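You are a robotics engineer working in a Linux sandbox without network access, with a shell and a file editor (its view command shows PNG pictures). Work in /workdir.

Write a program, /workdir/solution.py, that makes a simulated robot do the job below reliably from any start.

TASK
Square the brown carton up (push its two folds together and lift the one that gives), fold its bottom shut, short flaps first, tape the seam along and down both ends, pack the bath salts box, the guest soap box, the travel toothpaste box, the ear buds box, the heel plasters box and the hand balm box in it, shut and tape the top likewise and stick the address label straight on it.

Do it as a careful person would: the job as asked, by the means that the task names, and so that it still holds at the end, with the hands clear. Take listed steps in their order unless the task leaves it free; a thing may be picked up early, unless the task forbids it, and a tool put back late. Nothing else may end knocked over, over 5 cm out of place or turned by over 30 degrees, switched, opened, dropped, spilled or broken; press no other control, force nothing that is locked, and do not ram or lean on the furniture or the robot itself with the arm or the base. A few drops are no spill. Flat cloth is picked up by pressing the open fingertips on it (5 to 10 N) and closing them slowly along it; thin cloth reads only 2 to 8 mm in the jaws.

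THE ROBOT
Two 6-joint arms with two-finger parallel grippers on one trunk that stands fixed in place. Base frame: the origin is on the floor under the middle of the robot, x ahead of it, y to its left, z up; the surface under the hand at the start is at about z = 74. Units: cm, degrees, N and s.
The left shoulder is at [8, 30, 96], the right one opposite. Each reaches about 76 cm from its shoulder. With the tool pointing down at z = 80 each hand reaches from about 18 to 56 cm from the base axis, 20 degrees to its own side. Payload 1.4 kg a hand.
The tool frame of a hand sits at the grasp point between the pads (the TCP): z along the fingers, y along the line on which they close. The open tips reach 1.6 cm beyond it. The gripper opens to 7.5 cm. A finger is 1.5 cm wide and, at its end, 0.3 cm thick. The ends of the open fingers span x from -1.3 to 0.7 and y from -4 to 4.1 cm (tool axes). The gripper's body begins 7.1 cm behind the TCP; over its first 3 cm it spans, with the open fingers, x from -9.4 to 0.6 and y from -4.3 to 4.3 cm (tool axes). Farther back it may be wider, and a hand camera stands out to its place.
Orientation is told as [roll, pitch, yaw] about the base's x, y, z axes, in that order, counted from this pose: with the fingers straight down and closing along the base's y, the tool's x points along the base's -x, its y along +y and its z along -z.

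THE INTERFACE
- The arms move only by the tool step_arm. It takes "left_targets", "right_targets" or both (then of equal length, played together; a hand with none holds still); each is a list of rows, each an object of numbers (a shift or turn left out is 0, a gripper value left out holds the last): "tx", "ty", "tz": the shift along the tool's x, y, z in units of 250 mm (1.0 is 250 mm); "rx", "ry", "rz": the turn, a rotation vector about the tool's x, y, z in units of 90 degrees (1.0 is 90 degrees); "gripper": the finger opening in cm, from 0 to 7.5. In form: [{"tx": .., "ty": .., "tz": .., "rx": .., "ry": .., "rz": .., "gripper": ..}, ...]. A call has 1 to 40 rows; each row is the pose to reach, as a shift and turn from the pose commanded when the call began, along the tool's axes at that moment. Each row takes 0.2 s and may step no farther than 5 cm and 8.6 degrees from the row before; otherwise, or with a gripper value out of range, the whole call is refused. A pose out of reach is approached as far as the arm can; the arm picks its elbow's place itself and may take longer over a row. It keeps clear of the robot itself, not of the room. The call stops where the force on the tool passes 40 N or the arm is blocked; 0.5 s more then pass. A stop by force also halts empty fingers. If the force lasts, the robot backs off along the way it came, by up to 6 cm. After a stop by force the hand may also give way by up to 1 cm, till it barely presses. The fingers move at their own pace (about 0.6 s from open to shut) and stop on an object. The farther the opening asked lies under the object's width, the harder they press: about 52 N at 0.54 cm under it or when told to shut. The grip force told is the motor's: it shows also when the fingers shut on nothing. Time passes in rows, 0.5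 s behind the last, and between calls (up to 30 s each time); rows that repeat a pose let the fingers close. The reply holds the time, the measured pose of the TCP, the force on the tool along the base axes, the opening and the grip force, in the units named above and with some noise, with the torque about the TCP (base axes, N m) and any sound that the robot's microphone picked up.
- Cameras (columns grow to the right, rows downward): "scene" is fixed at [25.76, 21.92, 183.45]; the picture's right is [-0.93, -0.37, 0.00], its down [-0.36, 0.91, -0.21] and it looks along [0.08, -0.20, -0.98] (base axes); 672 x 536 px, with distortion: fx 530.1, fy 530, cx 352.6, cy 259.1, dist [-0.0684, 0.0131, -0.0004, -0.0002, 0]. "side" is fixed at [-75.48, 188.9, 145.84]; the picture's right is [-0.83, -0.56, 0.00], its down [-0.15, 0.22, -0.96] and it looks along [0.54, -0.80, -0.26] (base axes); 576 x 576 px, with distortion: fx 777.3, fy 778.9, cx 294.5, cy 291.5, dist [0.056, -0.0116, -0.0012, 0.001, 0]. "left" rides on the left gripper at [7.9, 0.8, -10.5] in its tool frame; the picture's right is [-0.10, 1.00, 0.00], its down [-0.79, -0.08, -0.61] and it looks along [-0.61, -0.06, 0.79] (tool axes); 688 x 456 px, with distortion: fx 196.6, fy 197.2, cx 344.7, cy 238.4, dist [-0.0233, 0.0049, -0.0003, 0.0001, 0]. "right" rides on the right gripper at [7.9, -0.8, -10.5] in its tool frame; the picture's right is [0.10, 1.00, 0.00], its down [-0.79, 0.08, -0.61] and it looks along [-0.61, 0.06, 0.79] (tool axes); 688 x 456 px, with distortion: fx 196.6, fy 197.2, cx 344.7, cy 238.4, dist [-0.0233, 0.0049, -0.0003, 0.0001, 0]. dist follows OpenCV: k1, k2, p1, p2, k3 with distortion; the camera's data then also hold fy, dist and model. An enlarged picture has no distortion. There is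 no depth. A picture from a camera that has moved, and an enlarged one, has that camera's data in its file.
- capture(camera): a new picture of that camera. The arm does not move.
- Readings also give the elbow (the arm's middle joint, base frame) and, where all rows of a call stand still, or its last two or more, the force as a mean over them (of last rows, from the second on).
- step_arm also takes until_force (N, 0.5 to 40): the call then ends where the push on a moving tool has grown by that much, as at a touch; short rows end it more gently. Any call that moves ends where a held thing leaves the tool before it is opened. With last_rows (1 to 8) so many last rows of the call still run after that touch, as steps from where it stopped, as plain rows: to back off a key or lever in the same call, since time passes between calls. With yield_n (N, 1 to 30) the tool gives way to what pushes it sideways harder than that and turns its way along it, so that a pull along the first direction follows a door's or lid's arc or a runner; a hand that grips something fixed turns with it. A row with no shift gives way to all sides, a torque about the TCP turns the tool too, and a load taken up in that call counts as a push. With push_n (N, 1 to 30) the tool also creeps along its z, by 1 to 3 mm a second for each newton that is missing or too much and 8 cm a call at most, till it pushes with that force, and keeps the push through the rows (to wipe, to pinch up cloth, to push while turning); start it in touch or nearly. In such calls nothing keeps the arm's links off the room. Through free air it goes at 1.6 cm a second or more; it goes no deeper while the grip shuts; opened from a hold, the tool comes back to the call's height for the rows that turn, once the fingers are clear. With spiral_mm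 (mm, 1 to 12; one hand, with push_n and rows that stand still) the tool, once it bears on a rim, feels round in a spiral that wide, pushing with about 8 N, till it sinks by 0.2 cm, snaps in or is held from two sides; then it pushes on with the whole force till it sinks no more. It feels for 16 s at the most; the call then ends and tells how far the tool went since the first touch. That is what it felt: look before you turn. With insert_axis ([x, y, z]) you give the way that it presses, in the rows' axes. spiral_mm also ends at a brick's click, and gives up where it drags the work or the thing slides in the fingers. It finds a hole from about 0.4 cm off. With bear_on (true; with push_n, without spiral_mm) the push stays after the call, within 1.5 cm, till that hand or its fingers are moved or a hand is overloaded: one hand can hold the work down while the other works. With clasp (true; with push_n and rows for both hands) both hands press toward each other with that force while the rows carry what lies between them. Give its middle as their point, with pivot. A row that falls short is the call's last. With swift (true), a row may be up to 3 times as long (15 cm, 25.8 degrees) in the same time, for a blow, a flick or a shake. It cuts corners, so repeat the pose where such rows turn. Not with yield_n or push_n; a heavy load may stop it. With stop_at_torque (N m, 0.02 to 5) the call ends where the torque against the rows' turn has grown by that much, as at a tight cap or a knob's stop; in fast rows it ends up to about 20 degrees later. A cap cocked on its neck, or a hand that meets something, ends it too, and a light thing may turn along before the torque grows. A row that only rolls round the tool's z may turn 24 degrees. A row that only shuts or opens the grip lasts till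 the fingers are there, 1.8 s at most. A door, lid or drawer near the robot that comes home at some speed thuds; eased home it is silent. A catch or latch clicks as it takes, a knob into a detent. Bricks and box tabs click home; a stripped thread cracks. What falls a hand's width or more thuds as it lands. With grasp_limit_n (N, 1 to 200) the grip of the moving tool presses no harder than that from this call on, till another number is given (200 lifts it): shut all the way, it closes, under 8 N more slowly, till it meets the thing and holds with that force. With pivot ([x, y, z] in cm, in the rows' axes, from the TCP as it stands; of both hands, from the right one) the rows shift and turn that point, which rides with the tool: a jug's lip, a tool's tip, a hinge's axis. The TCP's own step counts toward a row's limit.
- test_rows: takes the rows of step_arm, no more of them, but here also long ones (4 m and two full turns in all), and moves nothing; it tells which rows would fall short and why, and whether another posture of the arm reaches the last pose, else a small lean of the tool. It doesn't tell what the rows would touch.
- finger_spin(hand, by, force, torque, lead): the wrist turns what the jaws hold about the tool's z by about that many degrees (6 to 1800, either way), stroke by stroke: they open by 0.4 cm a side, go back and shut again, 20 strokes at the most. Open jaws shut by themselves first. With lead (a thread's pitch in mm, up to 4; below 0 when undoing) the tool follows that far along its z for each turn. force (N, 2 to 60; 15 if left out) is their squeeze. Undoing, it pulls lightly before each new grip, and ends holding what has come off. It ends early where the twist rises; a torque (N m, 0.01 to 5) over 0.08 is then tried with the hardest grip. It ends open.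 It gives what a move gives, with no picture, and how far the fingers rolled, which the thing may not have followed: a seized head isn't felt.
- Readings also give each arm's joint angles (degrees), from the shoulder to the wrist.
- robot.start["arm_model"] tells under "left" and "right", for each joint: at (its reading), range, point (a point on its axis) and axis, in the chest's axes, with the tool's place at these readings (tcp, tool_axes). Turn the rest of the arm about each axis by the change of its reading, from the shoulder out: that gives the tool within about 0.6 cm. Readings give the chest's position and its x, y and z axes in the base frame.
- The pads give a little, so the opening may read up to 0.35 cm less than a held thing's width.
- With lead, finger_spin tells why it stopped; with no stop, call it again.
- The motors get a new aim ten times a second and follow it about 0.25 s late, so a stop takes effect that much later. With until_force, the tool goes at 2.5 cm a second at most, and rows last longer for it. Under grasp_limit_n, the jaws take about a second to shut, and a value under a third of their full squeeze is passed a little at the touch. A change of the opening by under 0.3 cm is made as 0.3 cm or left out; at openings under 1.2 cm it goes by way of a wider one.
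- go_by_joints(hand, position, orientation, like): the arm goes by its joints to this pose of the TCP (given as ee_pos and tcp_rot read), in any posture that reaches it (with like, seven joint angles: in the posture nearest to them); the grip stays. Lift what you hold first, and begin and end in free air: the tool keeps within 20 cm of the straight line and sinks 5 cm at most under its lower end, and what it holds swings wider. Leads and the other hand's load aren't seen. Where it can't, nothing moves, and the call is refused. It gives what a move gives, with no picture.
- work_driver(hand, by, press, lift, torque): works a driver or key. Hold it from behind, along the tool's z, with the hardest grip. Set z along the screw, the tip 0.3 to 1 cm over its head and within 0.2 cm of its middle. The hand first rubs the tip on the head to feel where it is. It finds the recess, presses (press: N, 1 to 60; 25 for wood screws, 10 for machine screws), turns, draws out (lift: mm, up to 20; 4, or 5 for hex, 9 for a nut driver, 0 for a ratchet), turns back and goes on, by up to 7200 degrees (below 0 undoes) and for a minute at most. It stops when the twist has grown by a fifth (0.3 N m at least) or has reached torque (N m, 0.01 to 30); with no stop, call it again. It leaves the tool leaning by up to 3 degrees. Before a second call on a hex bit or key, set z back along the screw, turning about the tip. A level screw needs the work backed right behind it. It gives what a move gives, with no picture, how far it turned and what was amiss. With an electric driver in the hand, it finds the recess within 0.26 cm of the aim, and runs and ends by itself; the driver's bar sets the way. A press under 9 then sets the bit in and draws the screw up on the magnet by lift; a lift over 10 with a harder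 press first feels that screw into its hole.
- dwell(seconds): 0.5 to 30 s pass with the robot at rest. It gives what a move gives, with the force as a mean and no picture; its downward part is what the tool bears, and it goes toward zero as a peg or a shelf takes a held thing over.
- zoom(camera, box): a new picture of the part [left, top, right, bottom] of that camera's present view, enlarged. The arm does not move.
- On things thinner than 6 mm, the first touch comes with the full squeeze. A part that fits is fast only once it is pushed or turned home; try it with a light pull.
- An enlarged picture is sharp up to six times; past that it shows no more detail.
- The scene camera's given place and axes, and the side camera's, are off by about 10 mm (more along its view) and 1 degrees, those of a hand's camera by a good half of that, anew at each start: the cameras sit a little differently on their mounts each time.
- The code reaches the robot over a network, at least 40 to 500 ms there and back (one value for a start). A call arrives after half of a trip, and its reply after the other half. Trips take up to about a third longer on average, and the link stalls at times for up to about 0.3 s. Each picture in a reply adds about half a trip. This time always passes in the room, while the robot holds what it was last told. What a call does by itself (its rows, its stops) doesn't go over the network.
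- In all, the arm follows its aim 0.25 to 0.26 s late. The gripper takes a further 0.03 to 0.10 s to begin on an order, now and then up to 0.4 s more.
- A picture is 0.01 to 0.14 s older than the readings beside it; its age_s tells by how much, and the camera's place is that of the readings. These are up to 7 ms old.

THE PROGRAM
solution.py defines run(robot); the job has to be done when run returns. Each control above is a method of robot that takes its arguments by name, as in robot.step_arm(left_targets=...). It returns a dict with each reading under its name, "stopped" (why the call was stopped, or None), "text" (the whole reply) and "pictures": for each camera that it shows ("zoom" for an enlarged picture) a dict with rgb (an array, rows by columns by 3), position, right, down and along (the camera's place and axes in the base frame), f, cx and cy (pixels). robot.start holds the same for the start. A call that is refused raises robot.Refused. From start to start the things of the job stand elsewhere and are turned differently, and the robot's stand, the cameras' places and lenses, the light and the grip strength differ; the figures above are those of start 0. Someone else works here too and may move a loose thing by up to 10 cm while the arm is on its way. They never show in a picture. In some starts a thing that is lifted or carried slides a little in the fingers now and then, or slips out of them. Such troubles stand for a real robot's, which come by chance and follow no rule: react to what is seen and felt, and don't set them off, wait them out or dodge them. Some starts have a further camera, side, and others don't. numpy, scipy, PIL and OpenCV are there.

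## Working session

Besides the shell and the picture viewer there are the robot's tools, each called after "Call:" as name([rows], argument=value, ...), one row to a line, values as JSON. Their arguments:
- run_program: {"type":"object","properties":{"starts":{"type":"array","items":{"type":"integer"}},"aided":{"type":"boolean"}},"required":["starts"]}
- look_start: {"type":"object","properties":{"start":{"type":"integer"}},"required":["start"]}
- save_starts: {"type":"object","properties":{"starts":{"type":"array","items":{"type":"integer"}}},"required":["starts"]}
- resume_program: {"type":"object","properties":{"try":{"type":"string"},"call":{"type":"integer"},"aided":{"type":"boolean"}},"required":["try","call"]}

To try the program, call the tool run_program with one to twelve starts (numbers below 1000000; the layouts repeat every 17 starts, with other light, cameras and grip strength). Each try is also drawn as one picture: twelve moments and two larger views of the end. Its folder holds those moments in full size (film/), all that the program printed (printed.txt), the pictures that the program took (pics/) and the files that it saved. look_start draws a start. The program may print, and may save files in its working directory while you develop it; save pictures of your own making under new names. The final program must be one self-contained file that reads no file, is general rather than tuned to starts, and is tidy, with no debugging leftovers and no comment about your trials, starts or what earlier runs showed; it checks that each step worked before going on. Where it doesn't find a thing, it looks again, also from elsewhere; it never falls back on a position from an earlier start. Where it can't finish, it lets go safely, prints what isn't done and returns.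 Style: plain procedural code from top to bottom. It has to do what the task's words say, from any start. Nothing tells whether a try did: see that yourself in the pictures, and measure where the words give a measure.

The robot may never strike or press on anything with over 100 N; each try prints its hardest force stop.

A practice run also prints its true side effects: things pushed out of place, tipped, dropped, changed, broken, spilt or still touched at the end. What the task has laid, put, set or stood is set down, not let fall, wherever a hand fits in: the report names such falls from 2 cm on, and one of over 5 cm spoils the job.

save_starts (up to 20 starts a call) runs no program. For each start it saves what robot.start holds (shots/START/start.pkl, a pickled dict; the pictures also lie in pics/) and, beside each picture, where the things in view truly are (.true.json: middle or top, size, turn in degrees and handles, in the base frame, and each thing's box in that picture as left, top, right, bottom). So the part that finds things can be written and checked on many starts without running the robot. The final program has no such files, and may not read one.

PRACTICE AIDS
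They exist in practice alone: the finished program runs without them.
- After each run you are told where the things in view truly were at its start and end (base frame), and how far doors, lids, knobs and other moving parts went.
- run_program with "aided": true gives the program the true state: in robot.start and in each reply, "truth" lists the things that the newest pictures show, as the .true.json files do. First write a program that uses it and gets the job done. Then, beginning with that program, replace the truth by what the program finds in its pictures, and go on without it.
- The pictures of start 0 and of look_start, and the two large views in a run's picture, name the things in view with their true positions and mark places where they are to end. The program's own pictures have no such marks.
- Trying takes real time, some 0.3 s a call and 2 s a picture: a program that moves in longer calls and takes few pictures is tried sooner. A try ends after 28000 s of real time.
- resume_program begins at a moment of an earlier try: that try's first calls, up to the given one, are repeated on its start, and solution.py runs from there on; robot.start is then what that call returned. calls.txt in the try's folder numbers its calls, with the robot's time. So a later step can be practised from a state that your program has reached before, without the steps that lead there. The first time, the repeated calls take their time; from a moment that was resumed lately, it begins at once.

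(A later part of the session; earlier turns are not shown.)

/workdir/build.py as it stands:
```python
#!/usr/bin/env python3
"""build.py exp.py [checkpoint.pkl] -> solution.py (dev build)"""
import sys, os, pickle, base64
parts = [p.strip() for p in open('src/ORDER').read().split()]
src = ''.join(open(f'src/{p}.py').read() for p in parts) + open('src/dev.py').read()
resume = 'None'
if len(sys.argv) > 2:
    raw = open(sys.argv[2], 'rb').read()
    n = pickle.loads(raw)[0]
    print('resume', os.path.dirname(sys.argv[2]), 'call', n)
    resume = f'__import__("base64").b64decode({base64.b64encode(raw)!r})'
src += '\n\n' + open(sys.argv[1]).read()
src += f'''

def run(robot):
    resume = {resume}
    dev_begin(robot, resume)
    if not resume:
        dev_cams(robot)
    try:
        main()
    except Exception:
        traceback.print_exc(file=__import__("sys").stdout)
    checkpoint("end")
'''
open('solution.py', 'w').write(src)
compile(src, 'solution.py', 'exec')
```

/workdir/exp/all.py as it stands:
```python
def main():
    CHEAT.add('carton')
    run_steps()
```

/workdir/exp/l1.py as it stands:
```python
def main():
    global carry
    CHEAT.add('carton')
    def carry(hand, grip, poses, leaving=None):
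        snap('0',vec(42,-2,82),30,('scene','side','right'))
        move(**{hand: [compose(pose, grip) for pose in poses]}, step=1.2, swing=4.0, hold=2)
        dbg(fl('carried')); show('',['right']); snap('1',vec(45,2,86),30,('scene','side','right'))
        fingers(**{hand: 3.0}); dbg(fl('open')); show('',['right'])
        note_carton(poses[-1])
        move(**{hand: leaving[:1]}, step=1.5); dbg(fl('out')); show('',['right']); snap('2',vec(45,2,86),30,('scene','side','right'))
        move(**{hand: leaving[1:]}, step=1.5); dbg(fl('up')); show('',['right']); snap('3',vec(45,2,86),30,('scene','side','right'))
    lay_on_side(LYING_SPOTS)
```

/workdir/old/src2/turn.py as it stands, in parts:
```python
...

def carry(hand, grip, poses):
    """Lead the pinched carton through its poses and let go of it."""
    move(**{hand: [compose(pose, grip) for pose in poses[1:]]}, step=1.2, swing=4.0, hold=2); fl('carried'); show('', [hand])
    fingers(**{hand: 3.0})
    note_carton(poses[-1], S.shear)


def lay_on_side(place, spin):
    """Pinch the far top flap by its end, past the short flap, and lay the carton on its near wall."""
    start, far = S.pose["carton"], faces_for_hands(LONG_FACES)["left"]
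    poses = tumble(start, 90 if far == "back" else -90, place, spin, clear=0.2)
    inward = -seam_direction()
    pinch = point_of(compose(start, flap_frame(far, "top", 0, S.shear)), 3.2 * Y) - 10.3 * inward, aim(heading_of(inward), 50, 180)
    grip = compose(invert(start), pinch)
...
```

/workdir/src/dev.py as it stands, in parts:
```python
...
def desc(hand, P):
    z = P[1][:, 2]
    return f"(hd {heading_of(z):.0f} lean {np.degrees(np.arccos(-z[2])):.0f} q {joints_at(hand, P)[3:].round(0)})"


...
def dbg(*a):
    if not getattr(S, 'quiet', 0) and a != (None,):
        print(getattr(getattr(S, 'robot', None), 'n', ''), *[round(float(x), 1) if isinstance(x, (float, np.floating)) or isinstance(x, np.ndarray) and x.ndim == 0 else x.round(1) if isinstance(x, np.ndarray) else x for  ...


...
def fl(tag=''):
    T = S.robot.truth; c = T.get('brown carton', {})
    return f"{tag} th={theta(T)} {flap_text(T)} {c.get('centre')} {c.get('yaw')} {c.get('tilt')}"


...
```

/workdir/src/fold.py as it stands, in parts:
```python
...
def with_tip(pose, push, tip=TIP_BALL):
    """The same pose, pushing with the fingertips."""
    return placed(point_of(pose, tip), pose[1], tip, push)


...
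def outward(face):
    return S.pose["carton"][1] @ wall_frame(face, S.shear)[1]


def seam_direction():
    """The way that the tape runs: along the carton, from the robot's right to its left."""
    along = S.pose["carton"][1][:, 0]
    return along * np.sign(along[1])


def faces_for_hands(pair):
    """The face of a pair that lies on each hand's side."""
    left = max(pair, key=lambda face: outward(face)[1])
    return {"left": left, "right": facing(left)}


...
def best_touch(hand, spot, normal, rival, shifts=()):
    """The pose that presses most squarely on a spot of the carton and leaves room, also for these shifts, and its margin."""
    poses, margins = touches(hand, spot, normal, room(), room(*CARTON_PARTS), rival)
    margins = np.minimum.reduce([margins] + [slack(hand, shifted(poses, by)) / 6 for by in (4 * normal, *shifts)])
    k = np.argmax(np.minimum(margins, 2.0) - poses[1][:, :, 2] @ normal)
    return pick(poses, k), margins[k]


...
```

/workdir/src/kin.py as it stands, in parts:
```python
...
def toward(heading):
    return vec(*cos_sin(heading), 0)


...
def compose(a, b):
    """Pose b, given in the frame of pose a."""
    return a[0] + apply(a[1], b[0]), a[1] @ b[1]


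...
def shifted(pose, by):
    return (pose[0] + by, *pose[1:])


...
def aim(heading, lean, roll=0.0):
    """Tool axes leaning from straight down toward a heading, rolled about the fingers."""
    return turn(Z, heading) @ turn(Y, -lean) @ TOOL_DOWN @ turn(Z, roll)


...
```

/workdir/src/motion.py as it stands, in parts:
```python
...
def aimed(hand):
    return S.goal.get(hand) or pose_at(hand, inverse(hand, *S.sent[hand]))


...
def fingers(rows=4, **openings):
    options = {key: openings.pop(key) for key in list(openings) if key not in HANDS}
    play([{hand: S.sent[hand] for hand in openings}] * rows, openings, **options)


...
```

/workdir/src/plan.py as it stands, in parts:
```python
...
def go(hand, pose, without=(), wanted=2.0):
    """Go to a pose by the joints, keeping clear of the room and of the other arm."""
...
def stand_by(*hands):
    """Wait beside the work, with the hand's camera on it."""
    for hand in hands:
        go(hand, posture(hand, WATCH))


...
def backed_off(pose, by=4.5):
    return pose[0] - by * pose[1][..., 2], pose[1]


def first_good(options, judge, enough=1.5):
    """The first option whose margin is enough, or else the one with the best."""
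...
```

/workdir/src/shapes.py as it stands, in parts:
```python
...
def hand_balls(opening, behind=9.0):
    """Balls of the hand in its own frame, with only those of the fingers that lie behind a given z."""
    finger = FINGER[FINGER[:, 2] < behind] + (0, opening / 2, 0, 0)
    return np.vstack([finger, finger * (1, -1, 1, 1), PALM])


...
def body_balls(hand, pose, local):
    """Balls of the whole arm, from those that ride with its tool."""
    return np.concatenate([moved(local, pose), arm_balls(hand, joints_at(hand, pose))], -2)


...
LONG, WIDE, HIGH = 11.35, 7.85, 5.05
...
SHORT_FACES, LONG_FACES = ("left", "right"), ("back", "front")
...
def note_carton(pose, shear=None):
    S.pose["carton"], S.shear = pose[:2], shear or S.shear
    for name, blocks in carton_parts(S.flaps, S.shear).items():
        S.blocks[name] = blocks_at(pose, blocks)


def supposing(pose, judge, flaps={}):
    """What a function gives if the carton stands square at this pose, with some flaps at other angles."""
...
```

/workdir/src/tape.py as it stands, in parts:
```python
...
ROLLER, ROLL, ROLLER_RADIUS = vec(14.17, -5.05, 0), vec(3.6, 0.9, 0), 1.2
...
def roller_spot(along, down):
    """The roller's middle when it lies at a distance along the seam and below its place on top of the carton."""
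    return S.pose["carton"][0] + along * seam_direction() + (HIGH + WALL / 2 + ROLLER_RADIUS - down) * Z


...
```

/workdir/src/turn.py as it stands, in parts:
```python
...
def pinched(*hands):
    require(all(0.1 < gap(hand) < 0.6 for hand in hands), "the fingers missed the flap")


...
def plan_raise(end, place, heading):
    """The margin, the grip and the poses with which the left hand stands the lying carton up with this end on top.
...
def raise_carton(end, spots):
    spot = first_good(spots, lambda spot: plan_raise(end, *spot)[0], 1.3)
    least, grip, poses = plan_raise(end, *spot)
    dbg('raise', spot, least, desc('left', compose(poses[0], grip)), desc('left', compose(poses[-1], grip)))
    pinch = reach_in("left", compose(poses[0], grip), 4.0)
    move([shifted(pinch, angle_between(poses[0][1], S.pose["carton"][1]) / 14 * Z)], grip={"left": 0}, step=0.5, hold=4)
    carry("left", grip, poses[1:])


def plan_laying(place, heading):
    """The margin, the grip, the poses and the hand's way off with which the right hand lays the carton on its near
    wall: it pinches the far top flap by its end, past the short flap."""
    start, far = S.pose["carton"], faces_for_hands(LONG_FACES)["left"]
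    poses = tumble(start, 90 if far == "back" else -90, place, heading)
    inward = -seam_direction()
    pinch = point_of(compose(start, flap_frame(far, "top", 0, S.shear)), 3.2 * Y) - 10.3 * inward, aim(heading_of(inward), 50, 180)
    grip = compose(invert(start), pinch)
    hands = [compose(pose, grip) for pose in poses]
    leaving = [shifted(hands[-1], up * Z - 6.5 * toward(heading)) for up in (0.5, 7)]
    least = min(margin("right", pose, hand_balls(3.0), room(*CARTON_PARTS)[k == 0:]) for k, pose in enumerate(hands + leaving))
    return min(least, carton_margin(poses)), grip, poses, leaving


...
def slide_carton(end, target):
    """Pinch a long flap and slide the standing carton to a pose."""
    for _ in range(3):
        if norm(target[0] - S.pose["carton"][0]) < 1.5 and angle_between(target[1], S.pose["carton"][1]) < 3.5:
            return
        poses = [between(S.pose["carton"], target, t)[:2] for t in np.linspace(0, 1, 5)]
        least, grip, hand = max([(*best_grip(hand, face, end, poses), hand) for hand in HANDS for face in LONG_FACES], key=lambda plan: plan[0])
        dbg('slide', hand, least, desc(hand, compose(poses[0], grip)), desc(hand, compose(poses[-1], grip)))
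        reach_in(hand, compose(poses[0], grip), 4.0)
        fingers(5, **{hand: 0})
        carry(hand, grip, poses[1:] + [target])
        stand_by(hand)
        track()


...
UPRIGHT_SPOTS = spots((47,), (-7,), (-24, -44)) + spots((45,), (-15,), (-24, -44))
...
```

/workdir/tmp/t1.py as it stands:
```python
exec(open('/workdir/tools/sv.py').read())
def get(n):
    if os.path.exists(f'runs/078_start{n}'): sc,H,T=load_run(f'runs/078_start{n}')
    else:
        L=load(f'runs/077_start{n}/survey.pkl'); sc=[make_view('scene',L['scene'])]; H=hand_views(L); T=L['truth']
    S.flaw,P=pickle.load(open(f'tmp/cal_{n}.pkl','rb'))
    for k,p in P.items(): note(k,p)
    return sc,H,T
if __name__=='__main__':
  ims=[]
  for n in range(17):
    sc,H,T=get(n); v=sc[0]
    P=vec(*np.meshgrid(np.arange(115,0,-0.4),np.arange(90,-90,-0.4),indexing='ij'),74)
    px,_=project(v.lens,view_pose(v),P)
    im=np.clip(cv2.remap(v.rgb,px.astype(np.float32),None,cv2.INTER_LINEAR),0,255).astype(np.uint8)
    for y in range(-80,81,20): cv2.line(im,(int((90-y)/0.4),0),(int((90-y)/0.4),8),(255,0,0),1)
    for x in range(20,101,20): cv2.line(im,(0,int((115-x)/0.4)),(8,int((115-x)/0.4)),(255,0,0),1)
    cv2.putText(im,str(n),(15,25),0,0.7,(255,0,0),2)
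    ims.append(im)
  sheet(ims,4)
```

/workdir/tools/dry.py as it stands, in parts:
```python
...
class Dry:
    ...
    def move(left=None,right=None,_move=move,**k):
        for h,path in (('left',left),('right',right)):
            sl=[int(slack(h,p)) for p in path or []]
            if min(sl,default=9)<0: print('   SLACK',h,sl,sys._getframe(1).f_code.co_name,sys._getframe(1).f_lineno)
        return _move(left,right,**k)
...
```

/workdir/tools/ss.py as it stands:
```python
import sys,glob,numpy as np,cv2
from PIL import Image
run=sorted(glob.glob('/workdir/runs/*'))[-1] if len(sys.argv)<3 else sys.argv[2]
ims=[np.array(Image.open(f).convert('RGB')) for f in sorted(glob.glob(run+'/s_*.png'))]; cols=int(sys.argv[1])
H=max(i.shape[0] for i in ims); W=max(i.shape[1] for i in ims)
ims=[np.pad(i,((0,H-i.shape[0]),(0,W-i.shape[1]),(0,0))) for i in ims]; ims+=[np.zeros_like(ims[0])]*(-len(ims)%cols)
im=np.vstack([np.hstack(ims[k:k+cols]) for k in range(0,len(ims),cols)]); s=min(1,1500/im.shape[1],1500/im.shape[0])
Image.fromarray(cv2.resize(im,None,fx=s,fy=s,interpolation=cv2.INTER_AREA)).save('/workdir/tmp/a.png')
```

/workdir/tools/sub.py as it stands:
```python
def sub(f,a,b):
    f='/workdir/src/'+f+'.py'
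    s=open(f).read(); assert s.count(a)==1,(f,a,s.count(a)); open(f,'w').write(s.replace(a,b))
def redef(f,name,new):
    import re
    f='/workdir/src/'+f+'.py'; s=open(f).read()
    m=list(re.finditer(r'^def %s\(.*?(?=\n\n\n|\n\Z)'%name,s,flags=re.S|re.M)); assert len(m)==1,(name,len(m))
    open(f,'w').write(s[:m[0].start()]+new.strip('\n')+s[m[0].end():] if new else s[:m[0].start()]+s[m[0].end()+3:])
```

Call:
resume_program(try="runs/083_start5", call=406, aided=true)

```text
start 5: the program ran to its end; ended at 1037 s after 29 calls; force stops 0; side effects: parcel back top is still touched; parcel left top is still touched; picture: runs/092_start5/film.png
truly, at the start (base frame, cm): brown carton middle [50.3, 3.5, 74.2], turned -90.0 degrees; bath salts box middle [52.3, 31.6, 76.0], turned -140.0 degrees; brown carton inside top [45.8, 3.5, 81.8], turned -90.0 degrees; guest soap box middle [43.6, 20.6, 75.5], turned 149.0 degrees; travel toothpaste box middle [70.2, 3.2, 75.4], turned -93.0 degrees; ear buds box middle [60.4, -30.4, 75.9], turned 28.0 degrees; heel plasters box middle [54.5, 46.1, 75.2], turned -149.0 degrees; hand balm box middle [46.7, -31.2, 76.0], turned -75.0 degrees; address label middle [69.8, 25.5, 81.5], turned -74.0 degrees; brown carton back bottom flap middle [41.3, -11.5, 75.1], turned to 0.0 degrees (shut 90.0, open 0.0); brown carton right bottom flap middle [41.7, -15.0, 74.4], turned to -0.0 degrees (shut 90.0, open 0.0); brown carton back wall middle [50.2, -11.5, 75.1], turned to 178.0 degrees (shut 90.0, open 0.0); brown carton front bottom flap middle [41.4, 3.5, 74.2], turned to 0.0 degrees (shut 90.0, open 0.0); brown carton left bottom flap middle [41.8, 7.0, 74.8], turned to 0.0 degrees (shut 90.0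, open 0.0); brown carton left wall middle [50.3, 7.0, 74.8], turned to 2.0 degrees (shut 90.0, open 0.0); brown carton back top flap middle [59.1, -11.5, 75.1], turned to 0.0 degrees (shut 90.0, open 0.0)
truly, at the end (base frame, cm): brown carton middle [46.0, -0.2, 76.4], turned -36.0 degrees; bath salts box middle [52.3, 31.6, 76.0], turned -140.0 degrees; guest soap box middle [40.0, 39.8, 75.5], turned -163.0 degrees; travel toothpaste box middle [52.7, 56.0, 75.4], turned 23.0 degrees; ear buds box middle [63.6, -35.9, 75.9], turned -7.0 degrees; heel plasters box middle [54.5, 46.1, 75.2], turned -149.0 degrees; hand balm box middle [48.1, -36.0, 76.0], turned 172.0 degrees; address label middle [69.8, 25.5, 81.5], turned -74.0 degrees; brown carton left top flap middle [43.2, 10.7, 86.3], turned to 14.8 degrees (shut 90.0, open 0.0); brown carton back top flap middle [52.2, 3.4, 92.8], turned to -4.4 degrees (shut 90.0, open 0.0); brown carton left wall middle [37.5, 4.6, 85.4], turned to 87.4 degrees (shut 90.0, open 0.0); brown carton back wall middle [46.9, -3.5, 91.3], turned to 92.6 degrees (shut 90.0, open 0.0); brown carton left bottom flap middle [37.7, -1.2, 84.0], turned to 90.0 degrees (shut 90.0, open 0.0); brown carton back bottom flap middle [43.8, -6.8, 86.9], turned to 90.3 degrees (shut 90.0, open 0.0); brown carton front top flap middle [51.3, 6.8, 77.7], turned to 1.2 degrees (shut 90.0, open 0.0); brown carton front bottom flap middle [43.0, -4.9, 79.4], turned to 90.2 degrees (shut 90.0, open 0.0)
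truly, parts that move: brown carton back bottom flap turns from 90 (shut) to 0 (open) degrees: 0 at the start, 0 to 90.3 on the way, 90.3 at the end; brown carton right bottom flap turns from 90 (shut) to 0 (open) degrees: -0 at the start, -0 to 90.6 on the way, 90.6 at the end; brown carton back wall turns from 90 (shut) to 0 (open) degrees: 178 at the start, 92.6 to 178 on the way, 92.6 at the end; brown carton front bottom flap turns from 90 (shut) to 0 (open) degrees: 0 at the start, 0 to 90.3 on the way, 90.2 at the end; brown carton left bottom flap turns from 90 (shut) to 0 (open) degrees: 0 at the start, 0 to 90.1 on the way, 90 at the end; brown carton left wall turns from 90 (shut) to 0 (open) degrees: 2 at the start, 2 to 87.4 on the way, 87.4 at the end; brown carton back top flap turns from 90 (shut) to 0 (open) degrees: 0 at the start, -5.1 to 2 on the way, -4.4 at the end; brown carton front top flap turns from 90 (shut) to 0 (open) degrees: -0.1 at the start, -0.1 to 1.8 on the way, 1.2 at the end
406 first_good 1 2.0
406 lay (array([50., -7., 74.]), -44) 2.6 1.1
423 carried th=87.4 bb=90 bt=-3 fb=90 ft=2 lb=90 lt=22 [48.3, -7.7, 74.5] -45.0 2
423 r tip=[50.1 5.9 89.8] lag=[ 0.1 0.1 -0.2] F=[-1. -1. 2.] gap=0.26
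427 open th=87.4 bb=90 bt=-4 fb=90 ft=2 lb=90 lt=21 [48.5, -7.6, 74.3] -45.0 1
427 r tip=[50.  5.9 91. ] lag=[ 0.1 0.1 -1.5] F=[-1. -2. 3.] gap=2.92
428 out th=87.4 bb=90 bt=-5 fb=90 ft=1 lb=90 lt=14 [48.4, -6.1, 77.4] -40.0 16
428 r tip=[45.5 10.3 90.8] lag=[-0.  0.1 -0.7] F=[-2. -7. 4.] gap=2.96
432 up th=87.4 bb=90 bt=-4 fb=90 ft=1 lb=90 lt=15 [46.0, -0.2, 76.4] -36.0 11
432 r tip=[45.5 10.2 95.6] lag=[-0.  0.2 0.9] F=[ 2. 2. -4.] gap=2.96
== checkpoint end at call 435 t=1036.2
```

```bash
cd /workdir && python3 tools/ss.py 1
```

```text
(no output)
```

View /workdir/tmp/a.png

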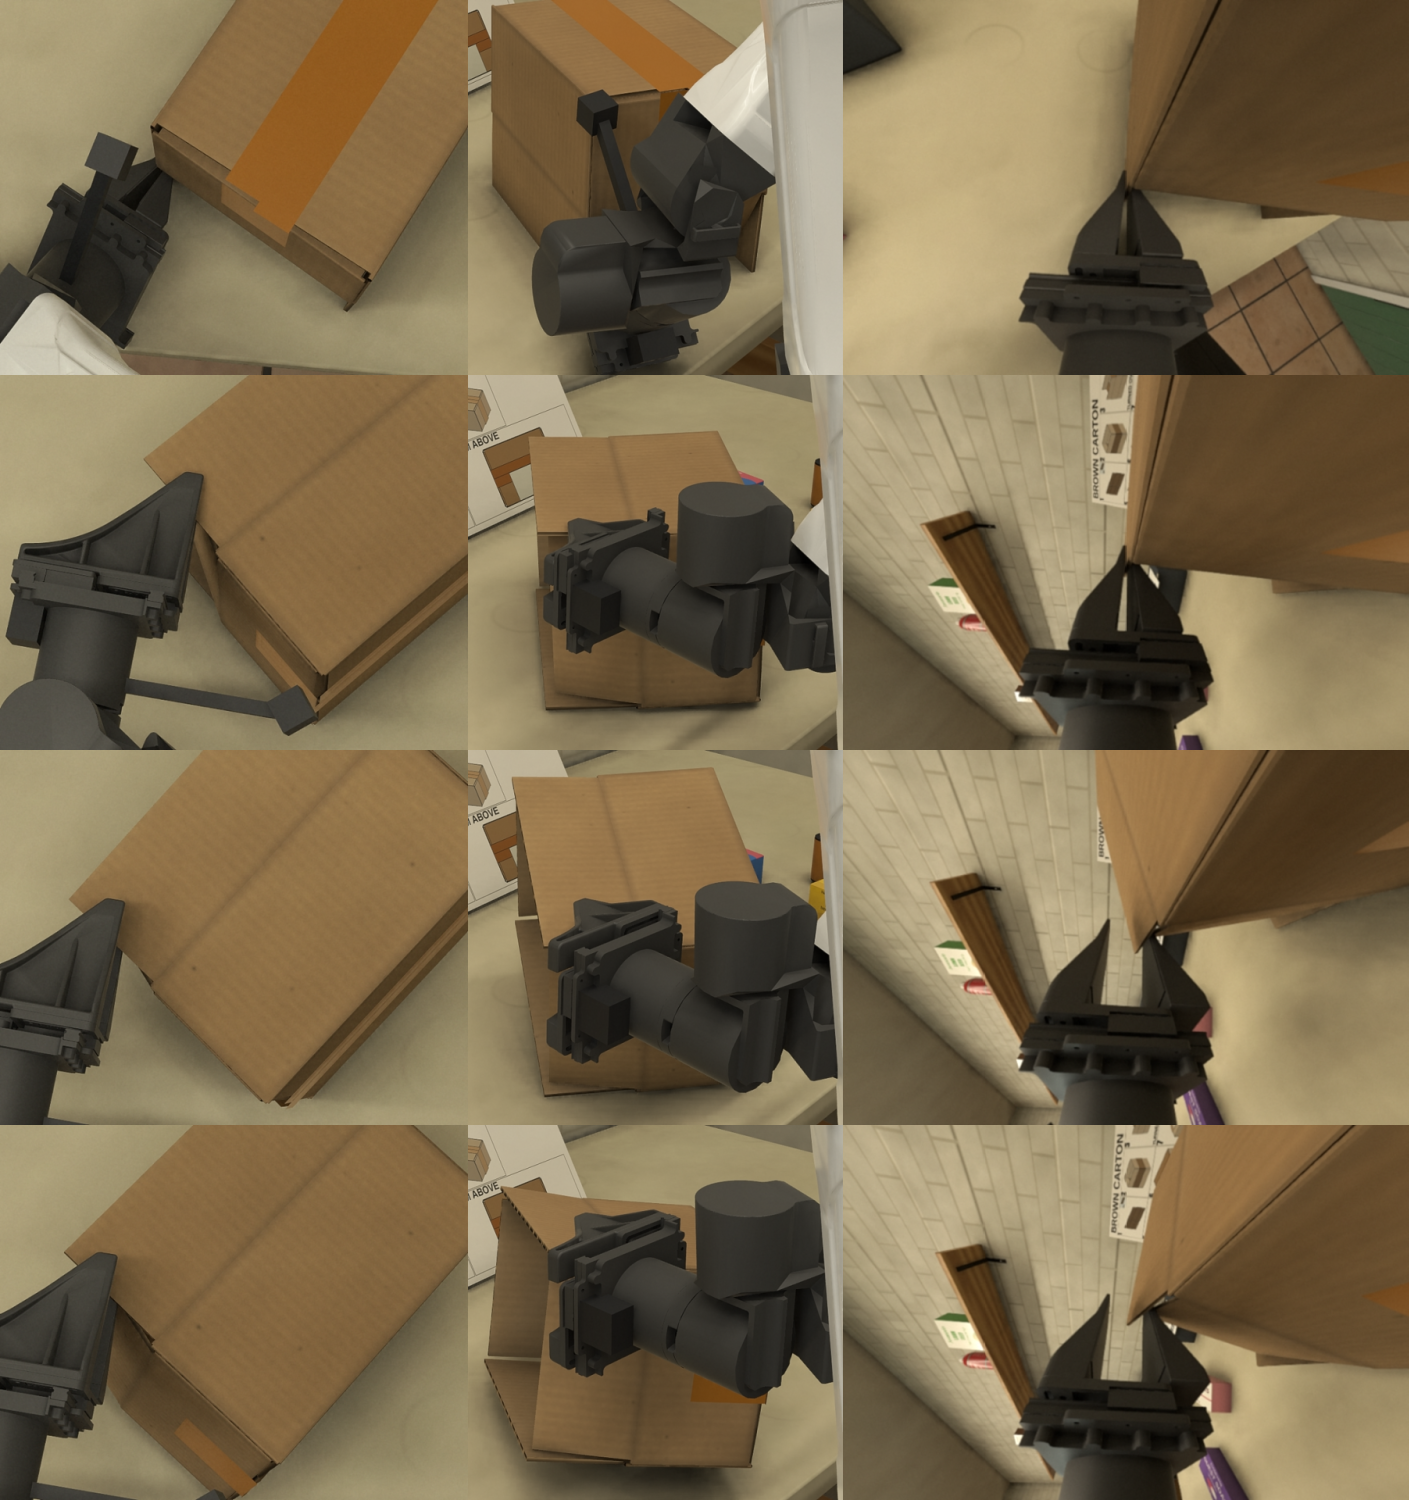

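```bash
cd /workdir && export OMP_NUM_THREADS=1 OPENBLAS_NUM_THREADS=1 && cat > /tmp/e.py <<'EOF'
exec(open('/workdir/tools/sub.py').read())
redef('turn','carry','''
def carry(hand, grip, poses):
    """Lead the pinched carton through its poses."""
    pinched(hand)
    move(**{hand: [compose(pose, grip) for pose in poses]}, step=1.2, swing=4.0, hold=2)
    dbg(fl('carried'))
    note_carton(poses[-1])


def leave_flap(hand):
    fingers(**{hand: 3.0})
    move(**{hand: [backed_off(aimed(hand))]}, step=1.5)
''')
sub('turn','''    carry("left", grip, poses[1:])
''','''    carry("left", grip, poses[1:])
    leave_flap("left")
''')
sub('turn','''        carry(hand, grip, poses[1:] + [target])
''','''        carry(hand, grip, poses[1:] + [target])
        leave_flap(hand)
''')
redef('turn','lay_on_side','''
def press_down(spots, beside, force):
    """Hold the carton down with the left fingertips, clear of the right hand at some poses, and of where the motors aim."""
    rival = np.vstack([body_balls("right", shifted(pose, by), hand_balls(3.0)) + (0, 0, 0, 1) for pose in beside for by in (0 * Z, force / 3.5 * Z)])
    press, least = first_good([best_touch("left", spot, Z, rival) for spot in spots], lambda plan: plan[1])
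    dbg('press', least, desc('left', press))
    fingers(left=0)
    go("left", shifted(press, 3 * Z))
    move([press, with_tip(press, -force * Z)], step=0.8)
    return press


def ease_off(press):
    move([press, shifted(press, 4 * Z)], step=1.0)
    stand_by("left")


def lay_on_side(spots):
    def judge(spot):
        least, _, poses, _ = plan_laying(*spot)
        return min(least, supposing(poses[-1], lambda: max(plan_raise("top", *spot)[0] for spot in UPRIGHT_SPOTS[::3]))) if least > 0 else least

    spot = first_good(spots, judge, 1.3)
    least, grip, poses, leaving = plan_laying(*spot)
    pinch, inward = compose(poses[0], grip), -seam_direction()
    far = outward(faces_for_hands(LONG_FACES)["left"])
    dbg('lay', spot, least)
    fingers(right=3.0)
    go("right", shifted(pinch, -4.5 * inward + Z))
    press = press_down([roller_spot(-1, ROLLER_RADIUS - 0.5) + 5 * far], [shifted(pinch, by * inward) for by in (-4, 3)], 22)
    move(right=[shifted(pinch, -2.5 * inward), with_tip(pinch, 6 * inward)], step=0.6, hold=2)
    fingers(5, right=0)
    move(right=[pinch], step=0.8)
    ease_off(press)
    carry("right", grip, poses[1:])
    # The short flap's edge holds the inner finger like a barb.
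    press = press_down([poses[-1][0] + (WIDE + 0.5) * Z + along * toward(spot[1]) for along in (0, 3, 6)], [aimed("right"), leaving[0]], 16)
    move(right=[shifted(aimed("right"), 0.6 * Z)], grip={"right": 1.6}, hold=3)
    move(right=leaving[:1], step=0.7, hold=2)
    dbg(fl('out'))
    ease_off(press)
    move(right=leaving[1:])
''')
sub('turn','''for up in (0.5, 7)]''','''for up in (0.6, 7)]''')
EOF
python3 /tmp/e.py; python3 build.py exp/all.py runs/083_start5/ck_09.pkl; python3 tools/dry.py 5 10 9; python3 tools/dry.py 16 10 9
```

```text
resume runs/083_start5 call 406
=== layout 5
0 first_good 1 2.0
0 lay (array([50., -7., 74.]), -44) 2.4
4 first_good 1 0.7
4 press 0.7 (hd -60 lean 36 q [ 45.  22. -61.])
13 first_good 1 1.8
13 press 1.8 (hd 0 lean 36 q [ 46. -22. -82.])
DONE lay the carton over cpu 7 sim 92
=== layout 16
0 first_good 8 1.5
0 lay (array([ 47., -19.,  74.]), -64) 1.5
4 first_good 1 1.6
4 press 1.6 (hd -97 lean 60 q [41. 56. 60.])
15 first_good 3 -0.5
15 press -0.5 (hd -63 lean 48 q [ 26.  16. -64.])
DONE lay the carton over cpu 5 sim 102
```

Call:
resume_program(try="runs/083_start5", call=406, aided=true)

```text
start 5: the program ran to its end; ended at 2127 s after 478 calls; force stops 0; side effects: none; picture: runs/093_start5/film.png
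truly, at the start (base frame, cm): brown carton middle [50.3, 3.5, 74.2], turned -90.0 degrees; bath salts box middle [52.3, 31.6, 76.0], turned -140.0 degrees; brown carton inside top [45.8, 3.5, 81.8], turned -90.0 degrees; guest soap box middle [43.6, 20.6, 75.5], turned 149.0 degrees; travel toothpaste box middle [70.2, 3.2, 75.4], turned -93.0 degrees; ear buds box middle [60.4, -30.4, 75.9], turned 28.0 degrees; heel plasters box middle [54.5, 46.1, 75.2], turned -149.0 degrees; hand balm box middle [46.7, -31.2, 76.0], turned -75.0 degrees; address label middle [69.8, 25.5, 81.5], turned -74.0 degrees; brown carton back bottom flap middle [41.3, -11.5, 75.1], turned to 0.0 degrees (shut 90.0, open 0.0); brown carton right bottom flap middle [41.7, -15.0, 74.4], turned to -0.0 degrees (shut 90.0, open 0.0); brown carton back wall middle [50.2, -11.5, 75.1], turned to 178.0 degrees (shut 90.0, open 0.0); brown carton front bottom flap middle [41.4, 3.5, 74.2], turned to 0.0 degrees (shut 90.0, open 0.0); brown carton left bottom flap middle [41.8, 7.0, 74.8], turned to 0.0 degrees (shut 90.0, open 0.0); brown carton left wall middle [50.3, 7.0, 74.8], turned to 2.0 degrees (shut 90.0, open 0.0); brown carton back top flap middle [59.1, -11.5, 75.1], turned to 0.0 degrees (shut 90.0, open 0.0)
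truly, at the end (base frame, cm): brown carton middle [50.2, -3.0, 79.2], turned -32.0 degrees; bath salts box middle [46.3, -6.5, 76.6], turned -34.0 degrees; guest soap box middle [51.0, -14.6, 76.2], turned 142.0 degrees; travel toothpaste box middle [40.7, -10.2, 76.2], turned 151.0 degrees; heel plasters box middle [54.2, -10.1, 75.9], turned 145.0 degrees; address label middle [48.3, -6.7, 84.5], turned -123.0 degrees; brown carton back top flap middle [44.4, -13.1, 84.3], turned to 90.2 degrees (shut 90.0, open 0.0); brown carton back wall middle [42.4, -16.3, 79.2], turned to 92.0 degrees (shut 90.0, open 0.0); red tape gun middle [50.9, -45.2, 76.9], turned 3.0 degrees; brown carton right top flap middle [52.5, -13.7, 83.9], turned to 90.0 degrees (shut 90.0, open 0.0); brown carton left top flap middle [40.1, -5.7, 83.9], turned to 90.0 degrees (shut 90.0, open 0.0); brown carton right wall middle [55.8, -15.6, 79.2], turned to 88.0 degrees (shut 90.0, open 0.0); brown carton back bottom flap middle [44.4, -13.1, 74.2], turned to 90.0 degrees (shut 90.0, open 0.0); brown carton front top flap middle [48.1, -6.3, 84.3], turned to 90.3 degrees (shut 90.0, open 0.0); brown carton left wall middle [36.8, -3.7, 79.2], turned to 88.0 degrees (shut 90.0, open 0.0); brown carton left bottom flap middle [40.1, -5.7, 74.5], turned to 89.7 degrees (shut 90.0, open 0.0)
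truly, parts that move: brown carton back bottom flap turns from 90 (shut) to 0 (open) degrees: 0 at the start, 0 to 90.3 on the way, 90 at the end; brown carton right bottom flap turns from 90 (shut) to 0 (open) degrees: -0 at the start, -0 to 90.6 on the way, 89.7 at the end; brown carton back wall turns from 90 (shut) to 0 (open) degrees: 178 at the start, 92 to 178 on the way, 92 at the end; brown carton front bottom flap turns from 90 (shut) to 0 (open) degrees: 0 at the start, 0 to 90.3 on the way, 90 at the end; brown carton left bottom flap turns from 90 (shut) to 0 (open) degrees: 0 at the start, 0 to 90.1 on the way, 89.7 at the end; brown carton left wall turns from 90 (shut) to 0 (open) degrees: 2 at the start, 2 to 88 on the way, 88 at the end; brown carton back top flap turns from 90 (shut) to 0 (open) degrees: 0 at the start, -4.1 to 90.3 on the way, 90.2 at the end; brown carton front top flap turns from 90 (shut) to 0 (open) degrees: -0.1 at the start, -0.1 to 90.3 on the way, 90.3 at the end
e [ 48.9 -14.   79.2] hd -38 up [-0. -0.  1.] th 88 bb=90 bt=-1 lt=79 rt=87 | prior (1.1,1.0,0.0) hd 3.4 sh 0  | seen (0.0,0.0,0.0) hd 0.1 sh 0  0.88
744 break long 2.4 (hd -38 lean 54 q [ 2.  2. -0.]) (hd -38 lean 54 q [-4. -5. -5.]) (hd 73 lean 17 q [ 65. -16.  43.]) (hd 73 lean 17 q [ 58. -16.  48.]) (hd 52 lean 60 q [-19. -45. -35.])
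751 TRACK true [ 48.9 -14.   79.2] hd -38 up [ 0. -0.  1.] th 88 bt=-1 fb=90 lt=79 rt=87 | prior (-0.0,0.0,-0.0) hd 0.0 sh 0  | seen (0.0,0.1,0.0) hd 0.2 sh 0  0.93
767 back th=87.6 bt=53 fb=90 ft=1 lt=85 rt=89 [53.4, -7.8, 79.2] -38.0 90
787 TRACK true [ 48.5 -13.7  79.2] hd -38 up [-0. -0.  1.] th 88 bb=90 bt=53 lt=88 rt=89 | prior (0.4,-0.3,0.0) hd -0.6 sh -0 lt-9 | seen (0.0,0.0,0.0) hd -0.0 sh 0 lt-9 0.82
DONE fold the long top flaps cpu 4 == checkpoint 19 at call 787 t=1861.7
789 SEEN gun -0.1,0.2,-2 moved 0.2
793 SEEN gun 0.0,-0.0,1 moved 0.3
800 INHAND gun prior [-0.2 -0.1  0.6] seen [-0.4 -0.3  0.4] turned 4.5
802 TRACK true [ 48.5 -13.7  79.2] hd -38 up [0. 0. 1.] th 88 bt=53 ft=34 lt=88 rt=89 | prior (-0.0,-0.0,-0.0) hd 0.0 sh 0  | seen (-0.0,0.1,0.0) hd 0.2 sh 0  0.88
  [call 808 heard: rip]
808 press roller [-11.8   0.2  -6.8] b=9 C [53.0, -7.4, 79.2] -38.0
  [call 809 heard: snap, rip, rip]
  [call 810 heard: rip, rip, rip]
810 half roller [ 0.1 -0.1  0.1] b=11 C [53.0, -7.4, 79.2] -38.0
  [call 815 heard: rip, rip, rip, rip, rip]
815 hold 0.8
819 wall roller [12.9 -0.1 -2.7] b=58 C [53.0, -7.4, 79.2] -38.0
  [call 820 heard: rip, rip, snap, rip]
820 down roller [12.5 -0.1 -7. ] b=55 C [53.0, -7.4, 79.2] -38.0
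  [call 821 heard: snap]
821 cut roller [12.9 -1.3 -6.2] b=28 C [53.0, -7.4, 79.2] -38.0
836 TRACK true [ 48.5 -13.7  79.2] hd -38 up [-0. -0.  1.] th 88 bt=90 ft=90 lt=90 rt=90 | prior (0.0,-0.0,0.0) hd 0.0 sh 0  | seen (-0.1,0.1,0.0) hd 0.1 sh 0 bt-16 ft-17 0.73
DONE tape the top cpu 2 == checkpoint 20 at call 836 t=2016.9
839 TRACK true [ 48.5 -13.7  79.2] hd -38 up [-0. -0.  1.] th 88 bt=90 ft=90 lt=90 rt=90 | prior (0.0,0.0,0.0) hd 0.0 sh 0  | seen (-0.0,0.1,0.0) hd 0.1 sh 0  0.73
841 SEEN label -0.1,0.2,0 moved 0.1
841 label 3.4 0.0 78.0 90.0
846 SEEN label -0.0,0.2,0 moved 0.1
855 press 3.2 (hd 0 lean 12 q [59.  3. 77.])
DONE stick the label on cpu 1 == checkpoint 21 at call 865 t=2090.9
867 SEEN gun -0.0,0.1,-2 moved 0.1
872 SEEN gun 0.1,-0.0,0 moved 0.2
884 SEEN gun 0.1,0.0,0 moved 0.2
DONE put the tape gun back cpu 1 == checkpoint 22 at call 884 t=2126.9
== checkpoint end at call 884 t=2126.9
```

```bash
cd /workdir && grep -v "TRACK\|SEEN\|first_good" runs/093_start5/printed.txt | cut -c1-260 | head -60; grep TRACK runs/093_start5/printed.txt | sed 's/true.*| prior/prior/' | head -24 | cut -c1-130
```

```text
406 lay (array([50., -7., 74.]), -44) 2.6
410 press 0.5 (hd -78 lean 48 q [ 36.  41. -78.])
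419 carried th=87.4 bb=90 bt=-2 ft=2 lb=90 lt=22 [48.6, -7.7, 74.3] -45.0 2
419 press 1.9 (hd 0 lean 36 q [ 46. -22. -82.])
424 out th=87.4 bb=90 bt=-1 lb=90 lt=10 rb=90 [48.7, -7.6, 74.2] -45.0 0
DONE lay the carton over cpu 8 == checkpoint 10 at call 432 t=1062.3
432 raise (array([47., -7., 74.]), -24) 2.0 (hd -75 lean 90 q [-54.  63. -90.]) (hd -24 lean 60 q [ -2. -25. -17.])
440 carried th=87.4 bb=90 bt=-1 ft=1 lt=10 [49.6, 0.0, 79.3] -25.0 89
447 slide left 5.1 (hd -24 lean 54 q [ 10. -23. -19.]) (hd -64 lean 54 q [1. 8. 6.])
456 carried th=87.4 bb=90 bt=-1 ft=1 lt=10 [50.8, -12.3, 79.8] -65.0 91
DONE stand the carton upright cpu 2 == checkpoint 11 at call 463 t=1129.0
465 shift heel plasters box left [1.5 1.5 1. ] (hd 32 lean 18 q [ 39.  -3. -12.]) (hd 0 lean 18 q [ 24.  -8. -33.]) [40.   7.  75.2]
471 gap 4.9 5.0
480 pack heel plasters box 1.0 0.6 [-1.1  0.   1. ] (hd 0 lean 36 q [21. 27. 48.]) (hd -40 lean 41 q [11. 34. 86.])
488 gap 4.9 5.0
492 INHAND heel plasters box prior [0.2 0.  0. ] seen [ 0.  -0.3  0.1] turned 1.9
499 in: heel  [6.9 3.4 1.2] -1 0
DONE pack the heel plasters box cpu 5 == checkpoint 12 at call 499 t=1209.0
501 shift travel toothpaste box left [1.5 1.5 1. ] (hd 23 lean 48 q [-17.   7.   6.]) (hd -60 lean 48 q [-27.  22.  19.]) [40.   3.  75.4]
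507 gap 3.3 3.4
518 pack travel toothpaste box 1.0 0.2 [ 3.2 -0.   1.6] (hd -61 lean 6 q [ 60.   5. 105.]) (hd 159 lean 8 q [ 54.  -7. -88.])
525 gap 3.3 3.4
530 INHAND travel toothpaste box prior [ 0.1  0.3 -0. ] seen [ 0.   0.2 -0.1] turned 2.2
538 in: heel  [6.9 3.5 1.2] -1 0 | trave [-4.4 -3.4  1.4] 1 0
DONE pack the travel toothpaste box cpu 3 == checkpoint 13 at call 538 t=1302.8
541 shift guest soap box left [1.5 1.5 1. ] (hd -163 lean 6 q [51.  1.  0.]) (hd 180 lean 6 q [ 59.   5. -29.]) [40.   7.  75.5]
548 gap 5.2 5.2
557 pack guest soap box 1.0 -0.1 [-2.6  0.   1.5] (hd 1 lean 24 q [36. 17. 48.]) (hd -80 lean 25 q [53. 24. 85.])
564 gap 5.2 5.2
568 INHAND guest soap box prior [ 0.1  0.1 -0. ] seen [ 0.2 -0.3  0. ] turned 0.3
575 in: heel  [6.9 3.6 1.2] -0 0 | trave [-4.4 -3.3  1.5] 2 4 | guest [ 4.8 -1.7  2.8] 1 20
DONE pack the guest soap box cpu 5 == checkpoint 14 at call 575 t=1373.9
578 shift bath salts box left [1.5 1.5 1. ] (hd 42 lean 30 q [ 19. -19. -39.]) (hd -40 lean 30 q [2. 6. 6.]) [40.  7. 76.]
585 gap 5.1 5.2
595 pack bath salts box 1.0 0.8 [-0.8  0.   2.2] (hd -41 lean 12 q [ 67.  11. -84.]) (hd 54 lean 24 q [ 21. -17.  78.])
603 gap 5.1 5.2
608 INHAND bath salts box prior [ 0.1 -0.1 -0. ] seen [ 0.1 -0.3 -0. ] turned 0.5
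615 in: heel  [6.8 3.8 1.2] -2 0 | trave [-4.6 -3.3  1.4] 2 0 | guest [ 6.6 -1.7  1.5] -7 0 | bath  [-1.8  2.7  1.9] -1 3
DONE pack the bath salts box cpu 7 == checkpoint 15 at call 615 t=1458.5
618 shift hand balm box right [1.5 1.5 1. ] (hd -9 lean 24 q [17.  1.  1.]) (hd 20 lean 24 q [32. 10. 26.]) [40.  7. 76.]
625 gap 4.7 4.8
635 pack hand balm box 1.0 1.5 [-0.   0.1  2.2] (hd 0 lean 0 q [ 61.  -1. 112.]) (hd 0 lean 0 q [56. -1. -2.])
642 gap 5.5 5.6
646 INHAND hand balm box prior [ 0.5 -0.  -0.1] seen [ 0.4 -0.1 -0.1] turned 1.0
654 in: heel  [6.8 3.8 1.2] -2 0 | trave [-4.5 -3.4  1.5] 2 4 | guest [ 6.6 -1.7  1.5] -7 0 | bath  [-1.8  2.7  1.9] -1 3 | hand  [-0.5 -5.   4.6] 1 5
DONE pack the hand balm box cpu 9 == checkpoint 16 at call 654 t=1542.7
656 pack ear buds box 1.0 0.4 [-3.2  0.   1.9] (hd -7 lean 24 q [40.  0.  1.]) (hd 23 lean 24 q [25. -2. -2.])
662 gap 4.7 4.8
666 INHAND ear buds box prior [-0.1  0.1  0.1] seen [0.3 0.1 0.1] turned 0.6
674 in: heel  [6.8 3.8 1.2] -2 0 | trave [-4.5 -3.4  1.5] 2 4 | guest [ 6.6 -1.7  1.5] -7 0 | bath  [-1.8  2.7  1.9] -1 3 | hand  [-0.5 -5.   4.6] 1 5 | ear b [-0.3  2.4  5.7] 89 3
DONE pack the ear buds box cpu 2 == checkpoint 17 at call 674 t=1583.7
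674 break short 2.0 (hd 23 lean 36 q [ 71. -33. -75.]) (hd 9 lean 31 q [ 62. -25. -75.]) (hd 23 lean 24 q [ 43.  -7. -16.]) (hd 40 lean 25 q [ 32. -13.  -9.])
692 left th=87.4 bt=-1 lt=97 [51.1, -12.6, 79.2] -68.0 90
693 backing 3.6 (hd -62 lean 72 q [-62.  30. -53.])
706 right th=87.5 bt=-1 lb=90 lt=49 rt=97 [51.0, -12.7, 79.2] -69.0 90
713 overbend 0.6 (hd -83 lean 24 q [58. 17. 29.]) (hd -51 lean 12 q [60.  3. 26.]) (hd 80 lean 36 q [ 65. -36. -62.]) (hd 55 lean 24 q [ 31. -18. -51.])
720 held th=87.5 lb=90 lt=131 rb=90 rt=144 [51.0, -12.7, 79.2] -69.0 90
DONE fold the short top flaps cpu 7 == checkpoint 18 at call 728 t=1728.5
728 slide left 9.6 (hd -68 lean 54 q [10. 28. 21.]) (hd -35 lean 54 q [-0. -0. -1.])
737 carried th=87.5 bt=-1 fb=90 lb=90 lt=79 rt=87 [53.4, -7.8, 79.2] -38.0 90
432 TRACK prior (1.1,0.9,-0.0) hd 1.2 sh 0  | seen (0.1,0.1,-0.0) hd 0.2 sh -0  0.75
437 TRACK prior (0.0,-0.0,0.0) hd -0.1 sh 0 lt-9 | seen (0.0,-0.0,0.0) hd 0.1 sh -0 lt-9 0.73
447 TRACK prior (0.3,0.2,0.0) hd 0.6 sh 0  | seen (0.0,0.1,0.0) hd 0.0 sh -0  0.89
453 TRACK prior (0.0,0.0,-0.0) hd 0.1 sh 0  | seen (-0.0,0.1,0.0) hd 0.1 sh -0  0.81
463 TRACK prior (-0.9,0.9,-0.0) hd 1.3 sh 0  | seen (-0.0,0.0,-0.0) hd 0.3 sh 0  0.94
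499 TRACK prior (-0.0,0.1,0.0) hd 0.0 sh 0  | seen (-0.0,0.1,0.0) hd 0.2 sh 0  0.9
538 TRACK prior (0.1,-0.2,0.0) hd 0.7 sh 0  | seen (-0.1,0.1,-0.0) hd 0.1 sh 0  0.9
575 TRACK prior (0.0,-0.0,0.0) hd -0.2 sh 0  | seen (-0.0,0.0,-0.0) hd 0.1 sh 0  0.84
615 TRACK prior (-0.1,0.1,-0.0) hd 0.2 sh 0  | seen (-0.1,0.1,-0.0) hd 0.3 sh -0  0.84
654 TRACK prior (0.0,0.0,0.0) hd 0.0 sh 0  | seen (-0.1,0.1,-0.0) hd 0.3 sh -0  0.85
674 TRACK prior (0.0,0.0,0.0) hd 0.0 sh 0  | seen (-0.1,0.1,-0.0) hd 0.3 sh -0  0.84
681 TRACK prior (0.0,-0.0,0.0) hd -0.1 sh 0  | seen (0.1,0.0,0.0) hd 0.1 sh -0  0.89
713 TRACK prior (-0.2,-0.1,-0.0) hd 1.7 sh -0 rt-4 | seen (0.0,0.0,-0.0) hd -0.0 sh 0  0.92
728 TRACK prior (0.0,-0.0,-0.0) hd -0.0 sh 0  | seen (-0.0,0.0,-0.0) hd -0.1 sh -0  0.92
734 TRACK prior (0.0,0.0,-0.0) hd -0.0 sh 0  | seen (0.0,0.0,-0.0) hd -0.2 sh 0  0.9
744 TRACK prior (1.1,1.0,0.0) hd 3.4 sh 0  | seen (0.0,0.0,0.0) hd 0.1 sh 0  0.88
751 TRACK prior (-0.0,0.0,-0.0) hd 0.0 sh 0  | seen (0.0,0.1,0.0) hd 0.2 sh 0  0.93
787 TRACK prior (0.4,-0.3,0.0) hd -0.6 sh -0 lt-9 | seen (0.0,0.0,0.0) hd -0.0 sh 0 lt-9 0.82
802 TRACK prior (-0.0,-0.0,-0.0) hd 0.0 sh 0  | seen (-0.0,0.1,0.0) hd 0.2 sh 0  0.88
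836 TRACK prior (0.0,-0.0,0.0) hd 0.0 sh 0  | seen (-0.1,0.1,0.0) hd 0.1 sh 0 bt-16 ft-17 0.73
839 TRACK prior (0.0,0.0,0.0) hd 0.0 sh 0  | seen (-0.0,0.1,0.0) hd 0.1 sh 0  0.73
```

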